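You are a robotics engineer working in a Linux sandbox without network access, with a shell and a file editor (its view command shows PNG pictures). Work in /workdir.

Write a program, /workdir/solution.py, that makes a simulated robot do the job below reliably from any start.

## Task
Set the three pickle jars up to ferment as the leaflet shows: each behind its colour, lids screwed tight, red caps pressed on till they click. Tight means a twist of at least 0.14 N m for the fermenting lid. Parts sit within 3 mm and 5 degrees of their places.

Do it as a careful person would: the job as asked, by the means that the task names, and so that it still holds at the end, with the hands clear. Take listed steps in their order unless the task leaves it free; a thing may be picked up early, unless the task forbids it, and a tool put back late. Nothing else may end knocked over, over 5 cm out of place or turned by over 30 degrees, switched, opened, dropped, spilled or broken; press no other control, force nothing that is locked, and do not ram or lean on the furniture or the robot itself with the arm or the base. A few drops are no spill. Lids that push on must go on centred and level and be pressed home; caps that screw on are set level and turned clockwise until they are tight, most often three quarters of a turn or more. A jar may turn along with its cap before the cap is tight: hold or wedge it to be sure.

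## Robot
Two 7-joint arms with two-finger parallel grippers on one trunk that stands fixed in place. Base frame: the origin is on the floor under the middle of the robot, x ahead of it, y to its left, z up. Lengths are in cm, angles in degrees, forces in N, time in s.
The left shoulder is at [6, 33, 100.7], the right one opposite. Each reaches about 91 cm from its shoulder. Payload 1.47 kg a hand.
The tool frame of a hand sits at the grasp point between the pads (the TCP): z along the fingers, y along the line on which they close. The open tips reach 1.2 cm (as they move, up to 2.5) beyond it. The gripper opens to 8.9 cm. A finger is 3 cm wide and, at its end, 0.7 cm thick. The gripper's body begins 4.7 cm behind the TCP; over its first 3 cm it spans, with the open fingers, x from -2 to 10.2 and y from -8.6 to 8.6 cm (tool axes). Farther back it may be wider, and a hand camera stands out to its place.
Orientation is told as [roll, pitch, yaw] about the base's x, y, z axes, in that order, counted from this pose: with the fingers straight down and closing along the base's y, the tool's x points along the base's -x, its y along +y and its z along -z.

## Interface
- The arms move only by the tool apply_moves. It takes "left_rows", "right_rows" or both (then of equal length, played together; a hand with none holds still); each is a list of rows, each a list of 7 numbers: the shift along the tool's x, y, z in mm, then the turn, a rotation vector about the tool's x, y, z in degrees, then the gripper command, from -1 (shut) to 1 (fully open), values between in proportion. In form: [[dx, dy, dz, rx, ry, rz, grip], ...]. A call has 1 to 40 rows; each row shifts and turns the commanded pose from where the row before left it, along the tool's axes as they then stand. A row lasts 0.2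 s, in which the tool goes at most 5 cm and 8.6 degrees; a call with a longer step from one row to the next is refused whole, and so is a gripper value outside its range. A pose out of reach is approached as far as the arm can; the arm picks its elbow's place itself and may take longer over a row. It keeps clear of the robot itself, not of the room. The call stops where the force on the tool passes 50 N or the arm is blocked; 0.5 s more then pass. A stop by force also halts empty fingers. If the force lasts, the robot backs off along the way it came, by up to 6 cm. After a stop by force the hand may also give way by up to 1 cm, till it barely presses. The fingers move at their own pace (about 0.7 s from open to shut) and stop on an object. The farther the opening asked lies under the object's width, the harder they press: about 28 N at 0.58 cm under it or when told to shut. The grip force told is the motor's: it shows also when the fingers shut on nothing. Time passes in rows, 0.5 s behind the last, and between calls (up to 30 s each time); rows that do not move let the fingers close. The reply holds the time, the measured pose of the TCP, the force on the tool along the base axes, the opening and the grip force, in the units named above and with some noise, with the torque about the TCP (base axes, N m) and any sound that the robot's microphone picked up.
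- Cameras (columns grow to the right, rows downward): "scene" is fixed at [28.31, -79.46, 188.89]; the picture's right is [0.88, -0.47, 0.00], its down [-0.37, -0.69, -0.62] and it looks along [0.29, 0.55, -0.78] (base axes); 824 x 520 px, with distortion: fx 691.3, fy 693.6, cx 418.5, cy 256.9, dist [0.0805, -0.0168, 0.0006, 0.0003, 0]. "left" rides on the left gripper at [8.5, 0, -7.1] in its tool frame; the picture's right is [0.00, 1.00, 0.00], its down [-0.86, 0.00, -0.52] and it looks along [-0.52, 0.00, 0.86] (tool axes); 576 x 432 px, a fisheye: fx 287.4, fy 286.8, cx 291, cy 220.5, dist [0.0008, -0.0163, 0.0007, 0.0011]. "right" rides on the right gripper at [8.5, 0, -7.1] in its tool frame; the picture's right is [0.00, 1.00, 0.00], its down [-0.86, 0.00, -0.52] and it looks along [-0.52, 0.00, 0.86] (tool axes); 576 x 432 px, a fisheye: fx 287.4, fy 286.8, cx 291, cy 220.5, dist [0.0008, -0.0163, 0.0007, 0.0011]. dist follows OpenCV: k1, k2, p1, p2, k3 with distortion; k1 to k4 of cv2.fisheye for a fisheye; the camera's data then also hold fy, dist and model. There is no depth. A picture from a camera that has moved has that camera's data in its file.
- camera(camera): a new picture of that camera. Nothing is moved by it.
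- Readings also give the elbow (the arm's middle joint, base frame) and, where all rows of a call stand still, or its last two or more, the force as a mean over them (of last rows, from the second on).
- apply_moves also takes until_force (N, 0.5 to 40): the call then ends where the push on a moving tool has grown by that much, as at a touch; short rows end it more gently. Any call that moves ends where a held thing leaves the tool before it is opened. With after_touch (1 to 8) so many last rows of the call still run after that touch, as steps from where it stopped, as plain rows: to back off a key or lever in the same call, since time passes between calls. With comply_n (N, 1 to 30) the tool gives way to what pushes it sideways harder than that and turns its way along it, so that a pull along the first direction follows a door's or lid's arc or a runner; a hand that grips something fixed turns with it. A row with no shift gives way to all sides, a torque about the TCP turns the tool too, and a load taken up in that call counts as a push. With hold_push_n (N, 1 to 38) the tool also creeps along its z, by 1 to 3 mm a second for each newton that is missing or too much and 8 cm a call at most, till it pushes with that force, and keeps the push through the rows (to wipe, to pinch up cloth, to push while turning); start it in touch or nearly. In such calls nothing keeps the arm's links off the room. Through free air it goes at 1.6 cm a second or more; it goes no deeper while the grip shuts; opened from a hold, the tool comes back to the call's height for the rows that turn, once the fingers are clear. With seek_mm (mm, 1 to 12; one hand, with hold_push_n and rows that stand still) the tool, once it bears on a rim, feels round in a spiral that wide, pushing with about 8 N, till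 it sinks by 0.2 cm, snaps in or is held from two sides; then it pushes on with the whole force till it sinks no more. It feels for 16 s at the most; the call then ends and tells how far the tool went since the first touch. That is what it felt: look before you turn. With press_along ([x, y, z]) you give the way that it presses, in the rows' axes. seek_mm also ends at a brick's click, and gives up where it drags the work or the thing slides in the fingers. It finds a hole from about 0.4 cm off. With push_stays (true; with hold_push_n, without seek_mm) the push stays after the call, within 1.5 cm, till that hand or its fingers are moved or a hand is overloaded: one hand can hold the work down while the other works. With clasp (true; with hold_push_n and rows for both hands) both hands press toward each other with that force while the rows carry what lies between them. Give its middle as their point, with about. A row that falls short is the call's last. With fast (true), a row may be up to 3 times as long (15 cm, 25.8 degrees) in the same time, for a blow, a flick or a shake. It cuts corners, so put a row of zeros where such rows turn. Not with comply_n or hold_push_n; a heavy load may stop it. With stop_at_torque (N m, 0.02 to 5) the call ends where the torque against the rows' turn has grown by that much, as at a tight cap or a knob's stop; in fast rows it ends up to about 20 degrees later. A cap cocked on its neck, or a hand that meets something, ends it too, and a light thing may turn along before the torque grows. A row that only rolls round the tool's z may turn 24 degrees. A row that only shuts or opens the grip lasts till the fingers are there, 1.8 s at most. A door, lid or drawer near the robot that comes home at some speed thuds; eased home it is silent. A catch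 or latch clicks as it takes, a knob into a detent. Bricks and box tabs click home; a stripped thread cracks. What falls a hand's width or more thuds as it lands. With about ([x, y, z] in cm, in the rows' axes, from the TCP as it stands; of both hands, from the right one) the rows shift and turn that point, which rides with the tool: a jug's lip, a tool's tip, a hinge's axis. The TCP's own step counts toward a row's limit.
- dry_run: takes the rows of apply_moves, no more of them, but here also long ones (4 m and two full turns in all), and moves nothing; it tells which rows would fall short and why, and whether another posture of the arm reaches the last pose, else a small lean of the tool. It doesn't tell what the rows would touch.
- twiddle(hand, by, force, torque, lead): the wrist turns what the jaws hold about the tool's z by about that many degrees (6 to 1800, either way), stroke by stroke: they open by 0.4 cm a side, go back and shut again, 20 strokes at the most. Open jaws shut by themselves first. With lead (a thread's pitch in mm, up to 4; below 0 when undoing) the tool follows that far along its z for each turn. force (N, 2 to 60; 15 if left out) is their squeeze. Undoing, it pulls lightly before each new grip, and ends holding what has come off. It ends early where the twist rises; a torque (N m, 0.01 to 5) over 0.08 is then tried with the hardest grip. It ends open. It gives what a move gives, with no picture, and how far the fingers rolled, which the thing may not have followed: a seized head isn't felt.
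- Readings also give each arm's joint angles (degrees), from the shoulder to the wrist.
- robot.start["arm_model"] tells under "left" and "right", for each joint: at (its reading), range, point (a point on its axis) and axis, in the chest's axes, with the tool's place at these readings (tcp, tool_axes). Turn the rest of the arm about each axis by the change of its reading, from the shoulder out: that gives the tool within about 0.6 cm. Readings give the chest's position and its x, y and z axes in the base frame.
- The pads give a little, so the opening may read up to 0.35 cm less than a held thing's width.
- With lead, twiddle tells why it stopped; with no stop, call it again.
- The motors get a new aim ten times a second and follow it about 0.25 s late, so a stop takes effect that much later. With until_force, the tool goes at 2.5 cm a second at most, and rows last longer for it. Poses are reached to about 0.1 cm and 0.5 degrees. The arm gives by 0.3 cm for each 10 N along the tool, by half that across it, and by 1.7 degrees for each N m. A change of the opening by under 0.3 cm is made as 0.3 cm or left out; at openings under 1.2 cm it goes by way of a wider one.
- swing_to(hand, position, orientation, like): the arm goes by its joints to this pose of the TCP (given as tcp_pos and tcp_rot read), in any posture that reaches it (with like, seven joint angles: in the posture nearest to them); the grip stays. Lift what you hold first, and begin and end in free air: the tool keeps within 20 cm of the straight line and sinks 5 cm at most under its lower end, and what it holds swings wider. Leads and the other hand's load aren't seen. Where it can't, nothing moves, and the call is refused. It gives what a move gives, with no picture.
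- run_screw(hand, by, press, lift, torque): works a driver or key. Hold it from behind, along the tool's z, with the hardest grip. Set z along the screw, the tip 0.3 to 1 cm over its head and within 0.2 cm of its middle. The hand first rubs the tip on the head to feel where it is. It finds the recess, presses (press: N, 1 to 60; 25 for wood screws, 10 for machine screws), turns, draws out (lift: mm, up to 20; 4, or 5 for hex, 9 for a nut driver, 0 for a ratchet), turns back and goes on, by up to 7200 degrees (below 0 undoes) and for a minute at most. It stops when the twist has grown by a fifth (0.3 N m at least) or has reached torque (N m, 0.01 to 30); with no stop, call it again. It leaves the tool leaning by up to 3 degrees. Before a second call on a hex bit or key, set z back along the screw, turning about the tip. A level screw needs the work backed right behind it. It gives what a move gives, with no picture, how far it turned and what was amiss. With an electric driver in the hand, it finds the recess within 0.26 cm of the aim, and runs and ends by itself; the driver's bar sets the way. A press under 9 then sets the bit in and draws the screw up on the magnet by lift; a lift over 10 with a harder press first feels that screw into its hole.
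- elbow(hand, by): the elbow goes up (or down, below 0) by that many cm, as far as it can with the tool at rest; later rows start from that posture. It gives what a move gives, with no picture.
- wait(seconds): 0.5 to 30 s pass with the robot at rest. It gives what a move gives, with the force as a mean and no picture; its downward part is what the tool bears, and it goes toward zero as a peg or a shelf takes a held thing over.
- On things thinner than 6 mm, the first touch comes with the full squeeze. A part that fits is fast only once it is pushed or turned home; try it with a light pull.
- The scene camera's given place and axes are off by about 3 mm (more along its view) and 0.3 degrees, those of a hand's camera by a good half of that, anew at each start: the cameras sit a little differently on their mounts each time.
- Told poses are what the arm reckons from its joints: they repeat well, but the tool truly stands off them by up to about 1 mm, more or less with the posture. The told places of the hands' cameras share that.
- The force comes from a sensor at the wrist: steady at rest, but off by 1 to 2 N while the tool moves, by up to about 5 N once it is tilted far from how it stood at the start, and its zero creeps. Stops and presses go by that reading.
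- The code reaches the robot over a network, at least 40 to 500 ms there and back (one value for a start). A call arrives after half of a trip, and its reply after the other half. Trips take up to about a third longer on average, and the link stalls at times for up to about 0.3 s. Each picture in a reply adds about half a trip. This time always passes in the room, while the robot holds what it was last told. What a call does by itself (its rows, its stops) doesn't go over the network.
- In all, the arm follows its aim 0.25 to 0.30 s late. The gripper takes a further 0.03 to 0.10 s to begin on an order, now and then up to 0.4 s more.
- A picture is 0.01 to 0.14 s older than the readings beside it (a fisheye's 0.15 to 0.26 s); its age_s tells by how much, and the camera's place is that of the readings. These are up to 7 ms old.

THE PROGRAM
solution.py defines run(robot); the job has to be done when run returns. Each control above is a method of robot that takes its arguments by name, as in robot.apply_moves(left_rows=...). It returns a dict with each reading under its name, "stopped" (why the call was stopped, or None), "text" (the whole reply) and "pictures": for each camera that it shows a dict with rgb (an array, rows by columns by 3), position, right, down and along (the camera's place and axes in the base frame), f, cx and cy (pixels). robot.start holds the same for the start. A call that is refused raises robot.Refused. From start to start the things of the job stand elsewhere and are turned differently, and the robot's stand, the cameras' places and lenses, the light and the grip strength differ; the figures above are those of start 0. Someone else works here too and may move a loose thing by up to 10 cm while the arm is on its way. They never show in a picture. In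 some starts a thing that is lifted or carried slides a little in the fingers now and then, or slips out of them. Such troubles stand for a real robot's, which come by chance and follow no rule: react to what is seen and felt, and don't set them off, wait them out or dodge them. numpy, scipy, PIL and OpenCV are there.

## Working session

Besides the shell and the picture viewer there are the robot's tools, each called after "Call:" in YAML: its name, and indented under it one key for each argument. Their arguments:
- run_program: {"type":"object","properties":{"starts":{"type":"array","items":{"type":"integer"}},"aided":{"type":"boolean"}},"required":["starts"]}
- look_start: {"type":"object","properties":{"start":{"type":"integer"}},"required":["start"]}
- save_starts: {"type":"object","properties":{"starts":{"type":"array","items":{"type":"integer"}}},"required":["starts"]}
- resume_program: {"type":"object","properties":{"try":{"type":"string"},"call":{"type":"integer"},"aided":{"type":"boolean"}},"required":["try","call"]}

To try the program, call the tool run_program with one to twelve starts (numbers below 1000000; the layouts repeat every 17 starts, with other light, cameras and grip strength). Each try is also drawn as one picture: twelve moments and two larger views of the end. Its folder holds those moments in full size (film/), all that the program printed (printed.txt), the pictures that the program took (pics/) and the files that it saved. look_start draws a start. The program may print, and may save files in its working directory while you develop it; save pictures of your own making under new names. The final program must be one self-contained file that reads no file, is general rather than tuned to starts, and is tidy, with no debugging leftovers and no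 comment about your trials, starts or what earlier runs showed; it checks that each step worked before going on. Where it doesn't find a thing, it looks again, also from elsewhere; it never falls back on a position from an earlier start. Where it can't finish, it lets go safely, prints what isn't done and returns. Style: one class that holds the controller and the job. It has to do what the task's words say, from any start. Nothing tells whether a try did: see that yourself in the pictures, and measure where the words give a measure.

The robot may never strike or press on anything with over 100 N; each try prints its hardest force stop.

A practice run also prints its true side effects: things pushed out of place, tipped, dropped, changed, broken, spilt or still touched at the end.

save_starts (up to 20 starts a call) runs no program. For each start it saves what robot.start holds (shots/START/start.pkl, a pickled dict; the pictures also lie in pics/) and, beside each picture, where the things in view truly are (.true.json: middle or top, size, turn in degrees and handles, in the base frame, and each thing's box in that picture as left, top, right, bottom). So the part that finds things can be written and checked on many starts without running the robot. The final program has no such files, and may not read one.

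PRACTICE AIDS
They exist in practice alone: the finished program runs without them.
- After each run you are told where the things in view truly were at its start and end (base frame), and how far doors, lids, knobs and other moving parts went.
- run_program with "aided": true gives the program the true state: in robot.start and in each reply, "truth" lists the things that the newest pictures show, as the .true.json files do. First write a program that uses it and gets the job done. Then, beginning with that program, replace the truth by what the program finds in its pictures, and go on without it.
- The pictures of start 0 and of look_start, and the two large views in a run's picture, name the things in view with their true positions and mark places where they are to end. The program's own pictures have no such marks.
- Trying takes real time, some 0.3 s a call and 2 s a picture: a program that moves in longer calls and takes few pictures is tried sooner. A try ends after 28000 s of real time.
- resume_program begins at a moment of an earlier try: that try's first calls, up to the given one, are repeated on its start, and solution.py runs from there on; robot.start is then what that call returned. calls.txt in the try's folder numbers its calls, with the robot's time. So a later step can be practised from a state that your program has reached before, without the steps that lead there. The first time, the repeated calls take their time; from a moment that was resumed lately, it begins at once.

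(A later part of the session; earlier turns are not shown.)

```bash
cd /workdir && wc -l dev/src/* && cat dev/src/a_geo.py dev/src/b_vis.py
```

```text
   99 dev/src/a_geo.py
  143 dev/src/b_vis.py
  373 dev/src/c_fit.py
  193 dev/src/d_plan.py
  217 dev/src/e_next.py
  470 dev/src/f_job.py
  102 dev/src/z_debug.py
 1597 total
"""Sets three pickle jars up to ferment: jars into the stand, then lids, airlocks, floats and caps.

Lengths are in cm, angles in degrees, forces in N. A pose is a position p with a matrix R whose
columns are the frame's axes. A part's frame sits in the middle of its foot with z along its axis.
"""
from functools import lru_cache
from itertools import permutations, product
from types import SimpleNamespace as Record

import cv2
import numpy as np
from scipy.spatial.transform import Rotation

X, Y, Z = np.eye(3)
TOOL_DOWN = np.diag([-1.0, 1.0, -1.0])
OPEN = 8.89
CAMERA = np.array([8.5, 0.0, -7.1])

# Half width and height of each kind of part.
RADIUS = {"jar": 2.9, "lid": 2.9, "airlock": 1.7, "float": 1.1, "cap": 2.0}
HEIGHT = {"jar": 10.0, "lid": 2.7, "airlock": 9.4, "float": 3.6, "cap": 1.5, "stand": 3.4, "rack": 2.0,
          "mat": 1.0, "leaflet": 0.0}
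ROUND = ("lid", "airlock", "float", "cap")
COLOURS = ("purple", "orange", "green")
POCKET_PITCH, POCKET_BACK = 8.2, 1.22


# ---------------------------------------------------------------- geometry

def unit(v):
    return v / (np.linalg.norm(v, axis=-1, keepdims=True) + 1e-12)


def turn(vector):
    """The matrix of a rotation vector given in degrees."""
    return cv2.Rodrigues(np.radians(np.asarray(vector, float)))[0]


def turn_vector(R):
    return Rotation.from_matrix(R).as_rotvec(degrees=True)


def heading(v):
    return np.degrees(np.arctan2(v[1], v[0]))


def wrap(angle, period=360.0):
    return (angle + period / 2) % period - period / 2


def angle_between(a, b):
    return np.degrees(np.arccos(np.clip(unit(a) @ unit(b), -1, 1)))


def aim(azimuth, tilt):
    """Tool axes with the fingers tilted from straight down toward an azimuth, the camera on top."""
    return turn(azimuth * Z) @ turn(-tilt * Y) @ np.diag([1.0, -1.0, -1.0])


def middle(part):
    return part.p + part.R[:, 2] * HEIGHT[part.kind] / 2


def moved(part, p, R):
    """A copy of a part at another pose."""
    return Record(**{**vars(part), "p": p, "R": R})


def is_lying(part):
    return abs(part.R[2, 2]) < 0.5


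def finger_reach(width):
    """How far the finger tips stand beyond the TCP at an opening."""
    return np.sqrt(5.5 ** 2 - (3.546 - (OPEN - width) / 2) ** 2) - 3.004


def box_points(xs, ys, zs, step=np.inf):
    """Points on the faces of a box, at most one step apart."""
    axes = [np.linspace(a, b, 2 + int(abs(b - a) / step)) for a, b in (xs, ys, zs)]
    grid = np.stack(np.meshgrid(*axes, indexing="ij"), -1)
    inner = np.zeros(grid.shape[:3], bool)
    inner[1:-1, 1:-1, 1:-1] = True
    return grid[~inner]


def finger_pieces(width, step=np.inf):
    """Convex pieces of both fingers as points in the tool frame."""
    h, t = width / 2, finger_reach(width)
    knuckle = np.array([0, 5.05 + 0.41 * width, -3.55 - 0.25 * width - 0.0115 * width ** 2])
    pivot, bend = np.array([0, h + 1.05, t - 4.5]), np.array([0, h + 2.3, t - 5.9])
    joint = box_points((-1.35, 1.35), (-0.55, 0.55), (-0.55, 0.55), step)
    pieces = [box_points((-1.5, 1.5), (h, h + 0.7), (t - 3.8, t - 0.25), step),
              box_points((-1.25, 1.25), (h, h + 0.7), (t - 0.25, t), step),
              box_points((-0.8, 0.8), (h + 0.2, h + 1.25), (t - 4.5, t - 0.85), step),
              np.vstack([joint + p for p in np.linspace(pivot, bend, 3)]),
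              np.vstack([joint * [0.5, 1, 1] + p for p in np.linspace(bend, knuckle - 0.55 * Y, 3)])]
    return pieces + [piece * [1, -1, 1] for piece in pieces]


# ---------------------------------------------------------------- pictures

# Each filter is a mix of R, G and B that is bright on one kind of surface and dark on the table.
FILTERS = {"green": (-0.5, 1.0, -0.6), "purple": (0.5, -1.0, 0.6), "orange": (0.6, -0.75, -0.1),
           "red": (0.6, -0.7, -0.3), "light": (0.2, 0.2, 0.0), "warm": (0.4, 0.0, -0.4)}
# Filters for colourless things mix a pixel's least and greatest channel with a level.
GREYNESS = {"pale": (0.6, -0.25, 0.0), "glassy": (0.9, -0.56, 120.0)}
WOOD = np.array([1.25, 1.0, 0.62])
# Pixels by which the bright side of an edge spreads.
BLOOM = 0.4


def project(view, points):
    q = (points - view.pos) @ view.axes.T
    r = np.hypot(q[..., 0], q[..., 1]) + 1e-9
    t = np.arctan2(r, q[..., 2])
    scale = t * np.polyval([*view.dist[::-1], 1.0], t * t) / r
    return q[..., :2] * scale[..., None] * view.focal + view.centre


def sample(image, pixels):
    grid = pixels.astype(np.float32)
    if grid.ndim == 2:
        return sample(image, grid[None])[0]
    return cv2.remap(image, grid, None, cv2.INTER_LINEAR, borderMode=cv2.BORDER_CONSTANT)


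def make_view(picture, p, R, width, mount, gain):
    """A hand camera's picture with its corrected place and with masks of what the hand hides."""
    axes = np.array([picture[name] for name in ("right", "down", "along")], float)
    view = Record(rgb=picture["rgb"].astype(np.float32) * np.float32(gain), filtered={},
                  pos=picture["position"] + mount[:3] @ axes, axes=turn(mount[3:]).T @ axes,
                  focal=np.array([picture["f"], picture["fy"]]), dist=np.array(picture["dist"]),
                  centre=np.array([picture["cx"], picture["cy"]]), p=p, R=R, width=width)
    rows, columns = np.indices(view.rgb.shape[:2])
    body = project(view, p + R @ [3.1, 0.0, -4.6])[1] - 12
    view.open = np.float32((np.hypot(columns - view.centre[0], rows - view.centre[1]) < 1.03 * view.focal[0])
                           & (rows > 2) & (rows < body) & (columns > 2) & (columns < columns.max() - 2))
    view.clear = view.open * gaps(view, [p + piece @ R.T for piece in finger_pieces(width)])
    return view


def gaps(view, pieces):
    """A mask of the pixels that some convex pieces leave free."""
    mask = np.ones_like(view.open)
    for points in pieces:
        hull = cv2.convexHull(np.round(project(view, points)).astype(np.int32))
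        cv2.polylines(cv2.fillConvexPoly(mask, hull, 0), [hull], True, 0, 7)
    return mask


def without(view, parts):
    """A view in which some parts are masked out."""
    mask = gaps(view, [piece for part in parts for piece in solids(part)])
    return Record(**{**vars(view), "open": view.open * mask, "clear": view.clear * mask})


def visible(view, points):
    """Which points are in the picture and not hidden; the fingers hide nothing that is between them."""
    pixels, between = project(view, points), np.abs((points - view.p) @ view.R[:, 1]) < view.width / 2 - 0.1
    return np.where(between, sample(view.open, pixels), sample(view.clear, pixels)) > 0.99


def filtered(view, name):
    if name not in view.filtered:
        if name in GREYNESS:
            channels, (least, most, level) = cv2.split(view.rgb), GREYNESS[name]
            image = least * np.min(channels, 0) + most * np.max(channels, 0) + level
        else:
            image = view.rgb @ np.float32(FILTERS[name])
        view.filtered[name] = np.maximum(cv2.GaussianBlur(image, (0, 0), 0.8), 0)
    return view.filtered[name]


def white_balance(views):
    """Gains that give the table's wood, the commonest warm bright colour, its usual hue."""
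    pixels = np.vstack([view.rgb[::4, ::4][view.clear[::4, ::4] > 0] for view in views]) + 1
    warmth = (pixels[:, 0] - pixels[:, 2]) * (pixels.max(1) < 250)
    pixels = pixels[warmth > np.percentile(warmth, 60)]
    return WOOD / np.median(pixels / pixels[:, 1:2], axis=0)


def edge_normals(view, points, along, outward):
    pixels = project(view, points)
    normals = unit((project(view, points + 0.02 * along) - pixels)[:, ::-1] * [1, -1])
    side = np.sum((project(view, points + 0.02 * outward) - pixels) * normals, 1)
    return pixels, normals * np.where(side < 0, -1, 1)[:, None]


def find_edges(image, pixels, normals, reach):
    """Along each normal, the offset at which the image falls off, and how clean that edge is (0 to 1)."""
    offsets = np.arange(-reach - 1.5, reach + 1.6, 0.5)
    line = pixels[:, None] + normals[:, None] * offsets[:, None]
    aside = normals[:, None, ::-1] * [1, -1]
    left, right = sample(image, line - aside), sample(image, line + aside)
    profile = (left + right + sample(image, line)) / 3
    fall, cross = (profile[:, :-4] - profile[:, 4:]) / 2, (left - right)[:, 2:-2] / 2
    offsets = offsets[2:-2]
    peak = (fall[:, 1:-1] >= fall[:, :-2]) & (fall[:, 1:-1] > fall[:, 2:])
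    merit = np.sqrt(np.maximum(fall - np.abs(cross), 0)) * np.exp(-0.5 * (offsets / reach) ** 2)
    rows, best = np.arange(len(pixels)), 1 + np.argmax(merit[:, 1:-1] * peak, 1)
    a, b, c = (fall[rows, best + i] for i in (-1, 0, 1))
    quality = np.clip((b - 0.3) / (np.hypot(b, 2 * cross[rows, best]) + 1.0), 0, 1) * peak[rows, best - 1]
    return offsets[best] + np.clip(0.25 * (c - a) / (2 * b - a - c + 1e-6), -0.5, 0.5), quality


def pixel_gradient(view, points, normals):
    """How many pixels along its normal each point moves for a cm along each base axis."""
    steps = project(view, points[:, None] + 0.01 * np.eye(3)) - project(view, points)[:, None]
    return np.einsum("nij,nj->ni", steps, normals) / 0.01


def line_edge(a, b, outward, count):
    a, b = np.asarray(a, float), np.asarray(b, float)
    share = (np.arange(count)[:, None] + 0.5) / count
    return np.stack(np.broadcast_arrays(a + share * (b - a), unit(b - a), np.asarray(outward, float)), 1)


def mount_error(views):
    """Shift and turn of a hand camera off its told place, from the outline of the open fingers."""
    view, h = views[0], OPEN / 2 + 0.04
    image = -cv2.GaussianBlur(np.mean([v.rgb.mean(2) for v in views], 0), (0, 0), 0.7)
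    edges = np.vstack([line_edge((1.0, h, 1.12), (-1.0, h, 1.12), -Y, 14),
                       line_edge((-1.46, h, 0.6), (-1.46, h, -2.0), -Y, 18),
                       line_edge((1.5, h + 0.72, 0.7), (1.5, h + 0.72, -0.5), Y, 14),
                       line_edge((1.45, h + 0.3, 1.12), (1.45, h + 0.6, 1.12), X + Z, 8)])
    edges = np.vstack([edges, edges * [1, -1, 1]]) @ view.R.T
    points, error = view.p + edges[:, 0], np.zeros(7)
    prior = np.diag(np.array([0.2, 0.2, 0.3, 0.1, 0.1, 0.15, 1.0]) ** -2.0)
    for reach in (12, 8, 4, 3, 2, 2):
        trial = Record(**{**vars(view), "pos": view.pos + error[:3] @ view.axes,
                          "axes": turn(error[3:6]).T @ view.axes})
        pixels, normals = edge_normals(trial, points, edges[:, 1], edges[:, 2])
        offset, quality = find_edges(image, pixels, normals, reach)
        slope = -pixel_gradient(trial, points, normals)
        J = np.c_[slope @ view.axes.T, np.radians(np.cross(points - trial.pos, slope)) @ view.axes.T,
                  np.ones(len(points))]
        offset -= error[6]
        weighted = J.T * quality / (1 + (3 * offset / reach) ** 2)
        error += np.linalg.solve(weighted @ J + prior, weighted @ offset - prior @ error)
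    return error[:6]
```

```bash
cd /workdir && cat dev/src/c_fit.py dev/src/d_plan.py
```

```text
# ---------------------------------------------------------------- outlines and pose fitting

def circle(radius, z, count=40):
    """Edge samples, each a point, a direction along the edge and a direction out of the shape."""
    a = np.linspace(0, 2 * np.pi, count, endpoint=False)
    outward = np.stack([np.cos(a), np.sin(a), 0 * a], 1)
    return np.stack([radius * outward + z * Z, np.cross(Z, outward), outward], 1)


def rectangle(centre, half_x, half_y, corner=0.2, step=0.5):
    sides = []
    for out, along, depth, half in ((X, Y, half_x, half_y - corner), (Y, X, half_y, half_x - corner)):
        for sign in (1, -1):
            mid = np.array(centre) + sign * depth * out
            sides.append(line_edge(mid - half * along, mid + half * along, sign * out, int(2 * half / step) + 1))
    return np.vstack(sides)


def inverted(edges):
    return edges * [[1], [1], [-1]]


def facing(edges, eye):
    return np.sum((eye - edges[:, 0]) * edges[:, 2], 1) > 0


def cylinder_sides(eye, r0, z0, r1, z1, count):
    distance = np.hypot(*eye[:2])
    radius = r0 + (r1 - r0) * (eye[2] - z0) / (z1 - z0)
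    if distance < 1.05 * abs(radius) + 0.12 * abs(eye[2] - z0):
        return np.zeros((0, 3, 3))
    outs = [turn((heading(eye) + s * np.degrees(np.arccos(radius / distance))) * Z)[:, 0] for s in (1, -1)]
    return np.vstack([line_edge(r0 * out + z0 * Z, r1 * out + z1 * Z, out, count) for out in outs])


def cylinder(eye, radius, z0, z1, count=40):
    """The silhouette of a solid cylinder."""
    edges = [cylinder_sides(eye, radius, z0, radius, z1, int(count * (z1 - z0) / (8 * radius)) + 1)]
    for z, seen in ((z0, eye[2] < z0), (z1, eye[2] > z1)):
        rim = circle(radius, z, count)
        rim = rim[facing(rim, eye) != seen]
        rim[:, 2, 2] = 1 if z == z1 else -1
        edges.append(rim)
    return np.vstack(edges)


def outline(part, eye):
    """The edges of a part that show from an eye point in its frame, by the filter that finds them."""
    if part.kind == "cap":
        return {"red": cylinder(eye, 1.94, -0.05, 1.39, 56)}
    if part.kind == "float":
        return {"green": cylinder(eye, 1.03, -0.08, 3.5)}
    if part.kind == "lid":
        rim = circle(2.84, 1.57, 64)
        return {"pale": np.vstack([rim[~facing(rim, eye)], inverted(cylinder(eye, 1.1, 1.66, 2.58, 28))])}
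    if part.kind == "airlock":
        rim, floor = circle(1.69, 9.42, 48), circle(1.67, 3.93, 32)
        if eye[2] - 9.4 > 0.6 * np.hypot(*eye[:2]):
            wall = max(0.09, 0.007 * np.linalg.norm(eye - 9.4 * Z))
            edges = [rim, inverted(circle(1.7 - wall, 9.4, 24)), floor[facing(floor, eye * [0.5, 0.5, 1])]]
        else:
            edges = [rim[facing(rim, eye) != (eye[2] > 9.4)] + [0 * Z, 0 * Z, Z],
                     cylinder_sides(eye, 0.6, 3.15, 1.6, 3.75, 4)]
        edges.append(cylinder_sides(eye, 1.67, 3.9, 1.68, 9.3, 20))
        if hasattr(part, "stacked"):
            lid = circle(2.84, 0.7, 48)
            return {"glassy": np.vstack(edges), "pale": lid[~facing(lid, eye)]}
        if eye[2] < 1.6 * np.hypot(*eye[:2]):
            edges.append(cylinder_sides(eye, 0.45, 0.1, 0.45, 1.6, 8))
        return {"glassy": np.vstack(edges)}
    if part.kind == "jar":
        corners = circle(1.07, 7.1, 20)
        corners = corners[np.abs(corners[:, 0, :2]).min(1) > 0.1]
        corners[:, 0, :2] += 1.55 * np.sign(corners[:, 0, :2])
        top = np.vstack([rectangle(7.1 * Z, 2.62, 2.62, 1.07, 0.3), corners])
        edges = [top[~facing(top, eye)]]
        for corner in box_points((-1.57, 1.57), (-1.57, 1.57), (0, 0))[::2]:
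            sides = cylinder_sides(eye - corner, 1.07, 1.0, 1.07, 7.0, 10) + [corner, 0 * Z, 0 * Z]
            edges.append(sides[np.all(sides[:, 2, :2] * corner[:2] > 0, 1)])
        return {part.colour: np.vstack(edges)}
    if part.kind == "stand":
        places = POCKET_PITCH * np.arange(-1, 2)
        edges = {colour: rectangle((x, -3.68, 3.43), 3.24, 1.14) for colour, x in zip(COLOURS, places)}
        pockets = [rectangle((x, POCKET_BACK, 3.4), 3.03, 3.03) for x in places]
        return {**edges, "light": inverted(np.vstack(pockets))}
    if part.kind == "leaflet":
        sides = [line_edge((s * 21, 0, 0), (s * 21, 1.5, 2.6), s * X, 6) for s in (1, -1)]
        return {"pale": np.vstack([line_edge(-21 * X, 21 * X, -Y, 60), *sides])}
    if part.kind == "mat":
        top, foot = (rectangle(z * Z, 13.0, 12.0, step=1.0) for z in (1, 0))
        return {"warm": inverted(np.vstack([top[~facing(top, eye)], foot[facing(foot, eye)]]))}
    holes = [inverted(circle(0.5, 2.1, 10)) + [x * X, 0 * Z, 0 * Z] for x in (-7.5, 0, 7.5)]
    return {"light": np.vstack([rectangle(2.1 * Z, 11.0, 1.85, step=0.8), *holes])}


def match_edges(part, view, reach):
    """For each visible outline point: where it is, its normal, the edge's offset and its quality."""
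    found = []
    for name, edges in outline(part, (view.pos - part.p) @ part.R).items():
        edges = edges @ part.R.T
        edges = edges[visible(view, part.p + edges[:, 0])]
        if len(edges):
            points = part.p + edges[:, 0]
            pixels, normals = edge_normals(view, points, edges[:, 1], edges[:, 2])
            pixels += BLOOM * normals
            found.append((points, normals, *find_edges(filtered(view, name), pixels, normals, reach)))
    return [np.concatenate(column) for column in zip(*found)]


def near_views(part, views, most=4):
    """The nearest views that show the part."""
    near = [view for view in views if visible(view, part.p + HEIGHT[part.kind] * part.R[:, 2:].T)[0]]
    return sorted(near, key=lambda view: np.linalg.norm(view.pos - part.p))[:most]


def fit_pose(part, views, shift, twist, axes=np.eye(3), reaches=(6, 4, 3, 2, 2)):
    """Moves a part's outline onto the edges; shift and twist tell its doubt along the given axes."""
    doubt = np.r_[shift, twist, 0.7] + 1e-4
    prior, change, start = np.diag(doubt ** -2.0), np.zeros(7), part
    for reach in reaches:
        A, b = prior.copy(), -prior @ change
        for view in views:
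            found = match_edges(part, view, reach)
            if found:
                points, normals, offset, quality = found
                slope = pixel_gradient(view, points, normals)
                J = np.c_[slope @ axes, np.radians(np.cross(points - middle(part), slope)) @ axes,
                          np.ones(len(points))]
                offset = offset - change[6]
                weighted = J.T * quality ** 2 / (1 + (2.5 * offset / reach) ** 2)
                A, b = A + weighted @ J, b + weighted @ offset
        change += np.linalg.solve(A, b)
        R = turn(axes @ change[3:6]) @ start.R
        part = moved(start, middle(start) + axes @ change[:3] - R[:, 2] * HEIGHT[part.kind] / 2, R)
    part.score = agreement(part, views)
    return part


def agreement(part, views):
    """The share of a part's visible outline that lies on clean edges."""
    found = [match_edges(part, view, 2) for view in views]
    marks = [quality * np.exp(-(offset / 2) ** 2) for _, _, offset, quality in filter(None, found)]
    return sum(m.sum() for m in marks) / (sum(map(len, marks)) + 4)


# ---------------------------------------------------------------- searching the table

CELL = 0.2
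CORNER = np.array([44.0, -54.0])
GRID = (300, 610)


def plane_points(z, window=np.s_[:, :]):
    cells = np.moveaxis(np.indices(GRID, np.float32), 0, -1)[window]
    return np.dstack([CORNER + CELL * cells, np.full(cells.shape[:2], z)])


def plane_average(views, z, measure):
    """The mean over the views of something measured on their pictures laid onto a level plane."""
    total, weights = 0.0, np.full((*GRID, 1), 0.02, np.float32)
    for view in views:
        i, j = ((view.pos[:2] - CORNER) / CELL).astype(int)
        window = np.s_[max(i - 130, 0):i + 130, max(j - 130, 0):j + 130]
        points = plane_points(z, window)
        pixels = project(view, points)
        weight = ((sample(view.clear, pixels) > 0.99) * unit(view.pos - points)[..., 2] ** 4)[..., None]
        value = measure(view, pixels)
        total = total + np.zeros((*GRID, value.shape[2]), np.float32)
        total[window] += weight * value
        weights[window] += weight
    return total / weights


def plane_edges(views, z, name):
    """The direction in which a filter falls off, long where the views agree on an edge in the plane."""
    def falls(view, pixels):
        image = cv2.GaussianBlur(sample(filtered(view, name), pixels), (0, 0), 0.7)
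        slope = np.dstack(np.gradient(image))
        return -slope / (np.linalg.norm(slope, axis=2, keepdims=True) + 1.5)
    return plane_average(views, z, falls)


# For each way that a kind can rest: the height of its telling edges, and the turns to try.
STANDING = {"cap": (1.2, [0]), "float": (3.4, [0]), "lid": (1.7, [0]), "airlock": (9.4, [0]),
            "jar": (7.0, range(0, 90, 10)), "stand": (3.4, range(-135, -44, 3)),
            "rack": (2.1, range(-135, -44, 3)), "mat": (1.0, range(0, 180, 3)),
            "leaflet": (0.0, np.arange(-135, -44, 1.5))}
LYING = {"float": (1.1, range(0, 180, 15)), "airlock": (1.7, range(0, 360, 8))}


def candidates(blank_part, views, ground, lying, count):
    """The poses on a level ground at which a part's outline from above best meets the edges."""
    height, yaws = (LYING if lying else STANDING)[blank_part.kind]
    tipped = turn(90 * Y) if lying else np.eye(3)
    centre = HEIGHT[blank_part.kind] / 2 * Z
    shape = outline(blank_part, centre + 300 * tipped[2])
    fields = {name: plane_edges(views, ground + height, name) for name in shape}
    size = int(max(np.linalg.norm(((edges[:, 0] - centre) @ tipped.T)[:, :2], axis=1).max()
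                   for edges in shape.values()) / CELL) + 2
    best, best_yaw = np.zeros(GRID, np.float32), np.zeros(GRID)
    for yaw in yaws:
        R, score = turn(yaw * Z) @ tipped, 0
        for name, edges in shape.items():
            outward = unit((edges[:, 2] @ R.T)[:, :2])
            cells = np.round((((edges[:, 0] - centre) @ R.T)[:, :2] + 0.08 * outward) / CELL).astype(int) + size
            kernel = np.zeros((2 * size + 1, 2 * size + 1, 2), np.float32)
            np.add.at(kernel, tuple(cells.T), outward / sum(map(len, shape.values())))
            score = score + sum(cv2.filter2D(fields[name][..., k], -1, kernel[..., k]) for k in (0, 1))
        best_yaw[score > best] = yaw
        best = np.maximum(best, score)
    poses = []
    while len(poses) < count and best.max() > 0.1:
        i, j = np.unravel_index(best.argmax(), GRID)
        R = turn(best_yaw[i, j] * Z) @ tipped
        mid = np.r_[CORNER + CELL * np.array([i, j]), ground + (height if lying else centre[2])]
        poses.append(moved(blank_part, mid - R @ centre, R))
        cv2.circle(best, (int(j), int(i)), 12, 0, -1)
    return poses


def fit_resting(part, views, rise=0.5):
    """Refines the pose of a part that rests on something; rise is the doubt about its height."""
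    if is_lying(part):
        return fit_pose(part, views, (3, 3, rise), (0, rise, 20), turn(heading(part.R[:, 2]) * Z))
    if part.kind == "cap" and len(views) > 2:
        tipped = fit_pose(part, views, (3, 3, rise), (15, 15, 0))
        if angle_between(tipped.R[:, 2], Z) > 10:
            return tipped
    return fit_pose(part, views, (3, 3, rise), (0, 0, 0 if part.kind in ROUND else 20))


# Middle and half width of the hue, and the range of the saturation, of each kind of surface.
TINT = {"cap": (3, 13, 0.5, 1), "float": (48, 17, 0.35, 1), "lid": (0, 180, 0, 0.33),
        "airlock": (0, 180, 0, 0.33), "leaflet": (0, 180, 0, 0.42),
        "purple": (320, 35, 0.1, 1), "orange": (24, 14, 0.2, 1), "green": (85, 38, 0.1, 1)}
LEAST_SCORE = 0.34


def right_colour(part, views):
    name = part.colour or part.kind
    if name not in TINT:
        return True
    if part.kind == "leaflet":
        spots = np.linspace((-19, 0.6, 1.0), (19, 0.6, 1.0), 20)
    elif part.kind == "airlock" or is_lying(part):
        spots = circle(0.5 * RADIUS[part.kind], 0.53 * HEIGHT[part.kind], 12)[:, 0]
    else:
        spots = circle(0.7 * RADIUS[part.kind], STANDING[part.kind][0], 12)[:, 0]
    points = part.p + spots @ part.R.T
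    rgb = np.median(np.vstack([sample(view.rgb, project(view, points)) for view in views[:3]]), 0)
    hue, saturation, _ = cv2.cvtColor(rgb[None, None], cv2.COLOR_RGB2HSV)[0, 0]
    mid, spread, low, high = TINT[name]
    return abs(wrap(hue - mid)) <= spread and low <= saturation <= high


def spine(part):
    """Points along the thick stretch of a part's axis."""
    shares = (0.55, 0.7, 0.85) if part.kind == "airlock" else (0.25, 0.5, 0.75)
    return part.p + HEIGHT[part.kind] * np.outer(shares, part.R[:, 2])


def overlaps(part, other):
    """Whether a part would take the place of another thing, seen from above."""
    x, y, _ = (middle(part) - other.p) @ other.R
    if other.kind == "leaflet":
        return abs(x) < 22 and y > -0.5
    if other.kind == "mat":
        return part.kind == "mat" and np.hypot(x, y) < 23
    if part.kind not in RADIUS:
        return False
    if other.kind in ("stand", "rack"):
        return abs(x) < 12 and abs(y) < (5 if other.kind == "stand" else 1) and part.p[2] < other.p[2] + 1.8
    gap = np.linalg.norm(spine(part)[:, None, :2] - spine(other)[:, :2], axis=2).min()
    return gap < 0.75 * (RADIUS[part.kind] + RADIUS[other.kind])


def search(kind, colour, count, views, grounds, known):
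    """Finds up to count parts of a kind that rest on one of the grounds, beside the known things."""
    trials, found = [], []
    for lying in (False, True)[:1 + (kind in LYING)]:
        for ground in grounds:
            for part in candidates(Record(kind=kind, colour=colour), views, ground, lying, 2 * count + 6):
                near = near_views(part, views)
                if near and not any(overlaps(part, other) for other in known) and right_colour(part, near):
                    trials.append(fit_resting(part, near))
    for part in sorted(trials, key=lambda part: -part.score):
        clear = part.score > LEAST_SCORE * (1 if kind in RADIUS else 0.65)
        if clear and len(found) < count and not any(overlaps(part, other) for other in known + found):
            found.append(part)
    return found


def face_label(jar, views, others):
    """The jar with its frame turned so that its label lies on the -y side, like the stand's colours."""
    marks = []
    for quarter in range(4):
        R = jar.R @ turn(90 * quarter * Z)
        label, plain = (jar.p + box_points((-1.5, 1.5), (-2.9, -2.9), zs, 0.6) @ R.T for zs in ((4.4, 5.6), (2, 3)))
        contrasts = []
        for view in views:
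            ray = view.pos - label.mean(0)
            line = label.mean(0) + np.outer(np.linspace(0, 2.5, 8), ray / ray[2])
            hidden = any(np.abs((line - o.p) @ o.R)[:, :2].max(1).min() < 2.8 for o in others if o is not jar)
            if unit(ray) @ R[:, 1] < -0.22 and not hidden and visible(view, np.vstack([label, plain])).all():
                bright, dark = (sample(filtered(view, "pale"), project(view, s)).mean() for s in (label, plain))
                contrasts.append(bright - dark)
        marks.append(max(contrasts, default=6.0))
    jar = moved(jar, jar.p, jar.R @ turn(90 * np.argmax(marks) * Z))
    jar.sure = max(marks) > 10
    return jar


def end_shade(part, views, top):
    """How bright one end of a lying float is beside its side, or None if no view shows that end."""
    end, outward = part.p + top * HEIGHT["float"] * part.R[:, 2], (2 * top - 1) * part.R[:, 2]
    points = np.array([end + 0.1 * Z, middle(part) + RADIUS["float"] * Z])
    shades = [np.divide(*sample(view.rgb, project(view, points))[:, 1] + 1) for view in views
              if 0.4 < unit(view.pos - end) @ outward < 0.85 and visible(view, points).all()]
    return np.median(shades) if shades else None


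def open_end_down(part, views):
    """A lying float with its foot at the darker end, which is the open one."""
    foot, top = (end_shade(part, views, top) or 0.4 for top in (False, True))
    if foot > top:
        part = moved(part, part.p + HEIGHT["float"] * part.R[:, 2], turn(180 * Z) @ part.R)
    part.sure = min(foot, top) < 0.1
    return part


def cloth_heaps(views, table):
    """The cells of the table that heaps of yellow cloth cover."""
    def yellow(view, pixels):
        return np.float32(sample(filtered(view, "green"), pixels) > 0.13 * sample(view.rgb, pixels)[..., 1])[..., None]

    share = cv2.blur(plane_average(views, table + 2, yellow), (9, 9))
    return cv2.morphologyEx(np.uint8(share > 0.4), cv2.MORPH_OPEN, disc(4.5)) > 0


def disc(radius):
    return cv2.getStructuringElement(cv2.MORPH_ELLIPSE, (2 * int(round(radius / CELL)) + 1,) * 2)


def fit_widely(part, views):
    """Fits an upright part whose height is known and whose place may be a little off."""
    best = fit_resting(part, views, rise=0.05)
    for offset in circle(0.7, 0.0, 6)[:, 0]:
        if best.score < 0.5:
            trial = fit_resting(moved(part, part.p + offset, part.R), views, rise=0.05)
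            best = max(best, trial, key=lambda seen: seen.score)
    return best


def fit_held(held, view):
    """The pose in the tool frame of a part that may have slid or turned between the pads."""
    def fit(slide, pitch, doubt, twist):
        pads = (finger_reach(view.width) - 1.5) * Z
        p, R = pads + slide + turn(pitch * Y) @ (held.p - pads), turn(pitch * Y) @ held.R
        return fit_pose(moved(held, view.p + view.R @ p, view.R @ R), [view], (doubt, 0.05, doubt),
                        (0, twist, 0), view.R)

    steady = best = fit(0 * Z, 0, 0.1, 0)
    free = fit(0 * Z, 0, 0.5, 5)
    if free.score > steady.score + 0.06:
        best = free
    if best.score < 0.45:
        starts = product((-0.6, 0, 0.6), (0, 0.6, 1.2), (-12, 0, 12))
        free = max((fit(x * X + z * Z, pitch, 0.5, 8) for x, z, pitch in starts), key=lambda seen: seen.score)
        if free.score > best.score + 0.1:
            best = free
    return moved(best, (best.p - view.p) @ view.R, view.R.T @ best.R)


# ---------------------------------------------------------------- room for the hand

SHOULDER = {"left": np.array([6.0, 33.0, 100.7]), "right": np.array([6.0, -33.0, 100.7])}
LONGEST_STRETCH, WIDEST_TWIST = 63.8, 150.0
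JAW_ROOM = 0.9
MARGINS = (0.2, 0.6, 1.2, 2.0)
SLABS = {"stand": (12.5, 5.5), "rack": (11.0, 1.85), "mat": (13.0, 12.0)}


def solids(part):
    """Convex pieces of a thing as points in the base frame."""
    def drum(radius, z0, z1):
        return np.vstack([circle(radius, z, 16)[:, 0] for z in (z0, (z0 + z1) / 2, z1)])

    if part.kind in SLABS:
        x, y = SLABS[part.kind]
        pieces = [box_points((-x, x), (-y, y), (0, HEIGHT[part.kind]))]
    elif part.kind == "jar":
        corners = box_points((-2.1, 2.1), (-2.1, 2.1), (0, 0))[::2]
        pieces = [np.vstack([drum(0.8, 0, 8.3) + corner for corner in corners]), drum(2.6, 8.3, 10)]
    elif part.kind == "lid":
        pieces = [drum(2.9, 0, 1.7), drum(1.0, 1.7, 2.7)]
    elif part.kind == "airlock":
        pieces = [drum(0.7, 0, 3.1), drum(1.7 if is_lying(part) else 1.9, 3.1, 9.4)]
    else:
        pieces = [drum(RADIUS[part.kind], 0, HEIGHT[part.kind])]
    return [part.p + piece @ part.R.T for piece in pieces]


def height_maps(floor, things):
    """How high things stand over each cell, widened by each of the margins."""
    heights = floor.copy()
    for thing in things:
        if thing.kind == "leaflet":
            x, y, _ = np.moveaxis((plane_points(0) - thing.p) @ thing.R, -1, 0)
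            slope = thing.p[2] + np.minimum(1.0 + 1.9 * y, 28)
            heights = np.float32(np.where((np.abs(x) < 22) & (y > -0.3), np.maximum(slope, heights), heights))
            continue
        for piece in solids(thing):
            hull = cv2.convexHull(np.round((piece[:, 1::-1] - CORNER[::-1]) / CELL).astype(np.int32))
            heights = np.maximum(heights, cv2.fillConvexPoly(np.zeros_like(heights), hull, piece[:, 2].max()))
    return np.stack([cv2.dilate(heights, disc(margin)) for margin in MARGINS], -1)


def depths(maps, points):
    """For each margin, how far the points would have to rise to be clear."""
    cells = np.clip(((points[:, :2] - CORNER) / CELL + 0.5).astype(int), 0, np.array(GRID) - 1)
    return (maps[cells[:, 0], cells[:, 1]] - points[:, 2:]).max(0)


@lru_cache(maxsize=None)
def hand_points(*widths):
    """Points on the fingers at these openings, and a little outside the hand, camera and wrist."""
    boxes = [((-2.5, 3.5), (-5.4, 5.4), (-10, -4.3), 1.5), ((-4.2, 4.2), (-4.9, 4.9), (-21, -8), 2),
             ((-6, -4), (-2, 2), (-12, -7.7), 2), ((4, 11.3), (-2.3, 2.3), (-13, -6), 2),
             ((-6, 6), (-6, 6), (-32, -20), 2.4)]
    return np.vstack([box_points(*box) for box in boxes] + [p for w in widths for p in finger_pieces(w, 0.9)])


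def wrist_frame(hand, p, z):
    """The tool axes at which the last joint is at its middle, and the place of the wrist."""
    flange = p - 24.7 * z
    outward = unit((flange - SHOULDER[hand]) * [1, 1, 0]) + 0.5 * Z
    x = unit(outward - (outward @ z) * z)
    return np.array([x, np.cross(z, x), z]).T, flange - 7.6 * x


def posture(hand, p, R):
    """How far the arm is stretched, and how far its last joint is twisted."""
    frame, wrist = wrist_frame(hand, p, R[:, 2])
    return np.linalg.norm(wrist - SHOULDER[hand]), heading(R[:, 0] @ frame)


def pose_cost(hand, p, R, width, maps, rise=5.0):
    """The price of gripping or letting go at a pose; infinite where the hand cannot be."""
    stretch, twist = posture(hand, p, R)
    if stretch > LONGEST_STRETCH or abs(twist) > WIDEST_TWIST:
        return np.inf
    stretch = max(stretch, posture(hand, p + rise * Z, R)[0])
    if stretch > LONGEST_STRETCH:
        return np.inf
    points = p + hand_points(width, width + JAW_ROOM) @ R.T
    if R[2, 2] > -0.7:
        points = np.vstack([points, wrist_frame(hand, p, R[:, 2])[1] + box_points((-6, 6), (-6, 6), (-6, -6), 2.4)])
    blocked = depths(maps, points) > -0.1
    if blocked[0]:
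        return np.inf
    return blocked @ [0, 6, 2, 0.7] + 0.3 * max(stretch - 60, 0) ** 2 + (twist / 70) ** 2


# ---------------------------------------------------------------- grasps

# The height on a part down to which the pads reach, and the leans of the hand from its axis.
PAD_DOWN_TO = {"jar": 5.4, "lid": 0.3, "airlock": 5.5, "float": 2.1, "cap": 0.28}
UPRIGHT_LEANS = {"jar": (0, 8, 16, 24, 32, 42), "lid": (0, 8, 16, 24, 32, 40), "cap": (0, 8, 16, 24, 32, 40),
                 "airlock": (28, 18, 38, 8, 48, 0, 60), "float": (12, 0, 24, 34, 44)}
LYING_LEANS = {"airlock": (72, 82, 62, 92, 102, 114, 126, 136), "float": (90, 82, 98, 106, 74, 116, 126)}


def hold(part, lean, spin, higher=0.0, flip=0):
    """The part's pose in the tool frame when the hand leans from its axis and is spun round it."""
    R = aim(spin, lean).T
    axis, forward = R[:, 2], np.cross(R[:, 2], Y)
    radius = RADIUS[part.kind]

    def pad_extent(direction):
        return 1.25 * abs(direction[0]) + 1.65 * abs(direction[2]) + 0.25 * np.abs(direction).max()

    foot = (finger_reach(2 * radius) - 1.9) * Z - (pad_extent(axis) + PAD_DOWN_TO[part.kind] + higher) * axis
    if is_lying(part):
        past_axis = radius - 0.3 - (radius + 1.2) * abs(np.sin(np.radians(spin)))
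        foot = foot + max(pad_extent(forward) - past_axis, 0) * forward
    return moved(part, turn(flip * Z) @ foot, turn(flip * Z) @ R)


def tool_pose(held, p, R):
    """Where the tool is when the part that it holds is at a pose."""
    return p - R @ held.R.T @ held.p, R @ held.R.T


def grasps(part, maps):
    """Every way for either hand to take a part, cheapest first."""
    long = part.kind == "airlock"
    if is_lying(part):
        leans = LYING_LEANS[part.kind]
        ways = product(leans, (0, -8, 8, -16, 16) if long else (0, -7, 7), (0, -1.6, 1.6) if long else (0,), (0, 180))
    else:
        leans = UPRIGHT_LEANS[part.kind]
        ways = product(leans, range(0, 360, 90 if part.kind == "jar" else 15), (0, 1.6) if long else (0,), (0,))
    cheapest = {}
    for lean, spin, higher, flip in ways:
        held = hold(part, lean, spin, higher, flip)
        p, R = tool_pose(held, part.p, part.R)
        awkward = ((lean - leans[0]) / 18) ** 2 + 12 * abs(R[2, 1]) + 0.5 * abs(higher) + flip / 180
        for hand in SHOULDER:
            cost = awkward + pose_cost(hand, p, R, 2 * RADIUS[part.kind], maps)
            key = hand, lean, flip, spin * (part.kind == "jar")
            if cost < (cheapest[key].cost if key in cheapest else np.inf):
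                cheapest[key] = Record(part=part, hand=hand, lean=lean, held=held, cost=cost)
    return sorted(cheapest.values(), key=lambda grasp: grasp.cost)


def best_move(options, p, attitudes, maps):
    """The cheapest pair of a grasp and an attitude in which to set the part down at p, or None."""
    best = None
    for grasp in options:
        if best and grasp.cost >= best.cost:
            break
        for R in attitudes:
            tool = tool_pose(grasp.held, p, R)
            if tool[1][2, 2] < 0.3 and tool[1][2, 0] > -0.6:
                cost = grasp.cost + pose_cost(grasp.hand, *tool, 2 * RADIUS[grasp.part.kind], maps)
                if cost < (best.cost if best else np.inf):
                    best = Record(grasp=grasp, p=p, R=R, cost=cost)
    return best


def spun(step):
    return [turn(angle * Z) for angle in range(0, 360, step)]


def route(hand, start, end, cloud, maps, level, room):
    """Poses from one to another that keep some points of the tool frame over everything, but low."""
    (p0, R0), (p1, R1) = start, end
    twists = posture(hand, p0, R0)[1], posture(hand, p1, R1)[1]
    turning = max(abs(twists[1] - twists[0]), angle_between(R0[:, 2], R1[:, 2]))
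    distance, best = np.linalg.norm((p1 - p0)[:2]), None
    for bow in (0, 5, -5, 10, -10) if distance > 6 else (0,):
        shares = np.linspace(0, 1, 2 + int(max(np.hypot(distance, 3 * bow) / 1.2, turning / 4)))
        poses = []
        for s in shares:
            p = p0 + s * (p1 - p0) + bow * np.sin(np.pi * s) * unit(np.cross(Z, p1 - p0))
            frame = wrist_frame(hand, p, unit((1 - s) * R0[:, 2] + s * R1[:, 2]))[0]
            R = frame @ turn((twists[0] + s * (twists[1] - twists[0])) * Z)
            poses.append((p + max(depths(maps, p + cloud @ R.T)[level] + room, 0) * Z, R))
        heights = roof(shares, np.array([p[2] for p, _ in poses]))
        poses = [(np.r_[p[:2], z], R) for (p, R), z in zip(poses, heights)]
        excess = max(posture(hand, *pose)[0] for pose in poses) - LONGEST_STRETCH
        cost = heights.max() + 0.3 * abs(bow) + 20 * max(excess, 0)
        if best is None or cost < best[0]:
            best = cost, poses
    return best[1] + [end]


def roof(x, y):
    """The lowest arch over some points."""
    corners = [0]
    while corners[-1] < len(x) - 1:
        i = corners[-1]
        corners.append(i + 1 + int(np.argmax((y[i + 1:] - y[i]) / (x[i + 1:] - x[i]))))
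    return np.interp(x, x[corners], y[corners])
```

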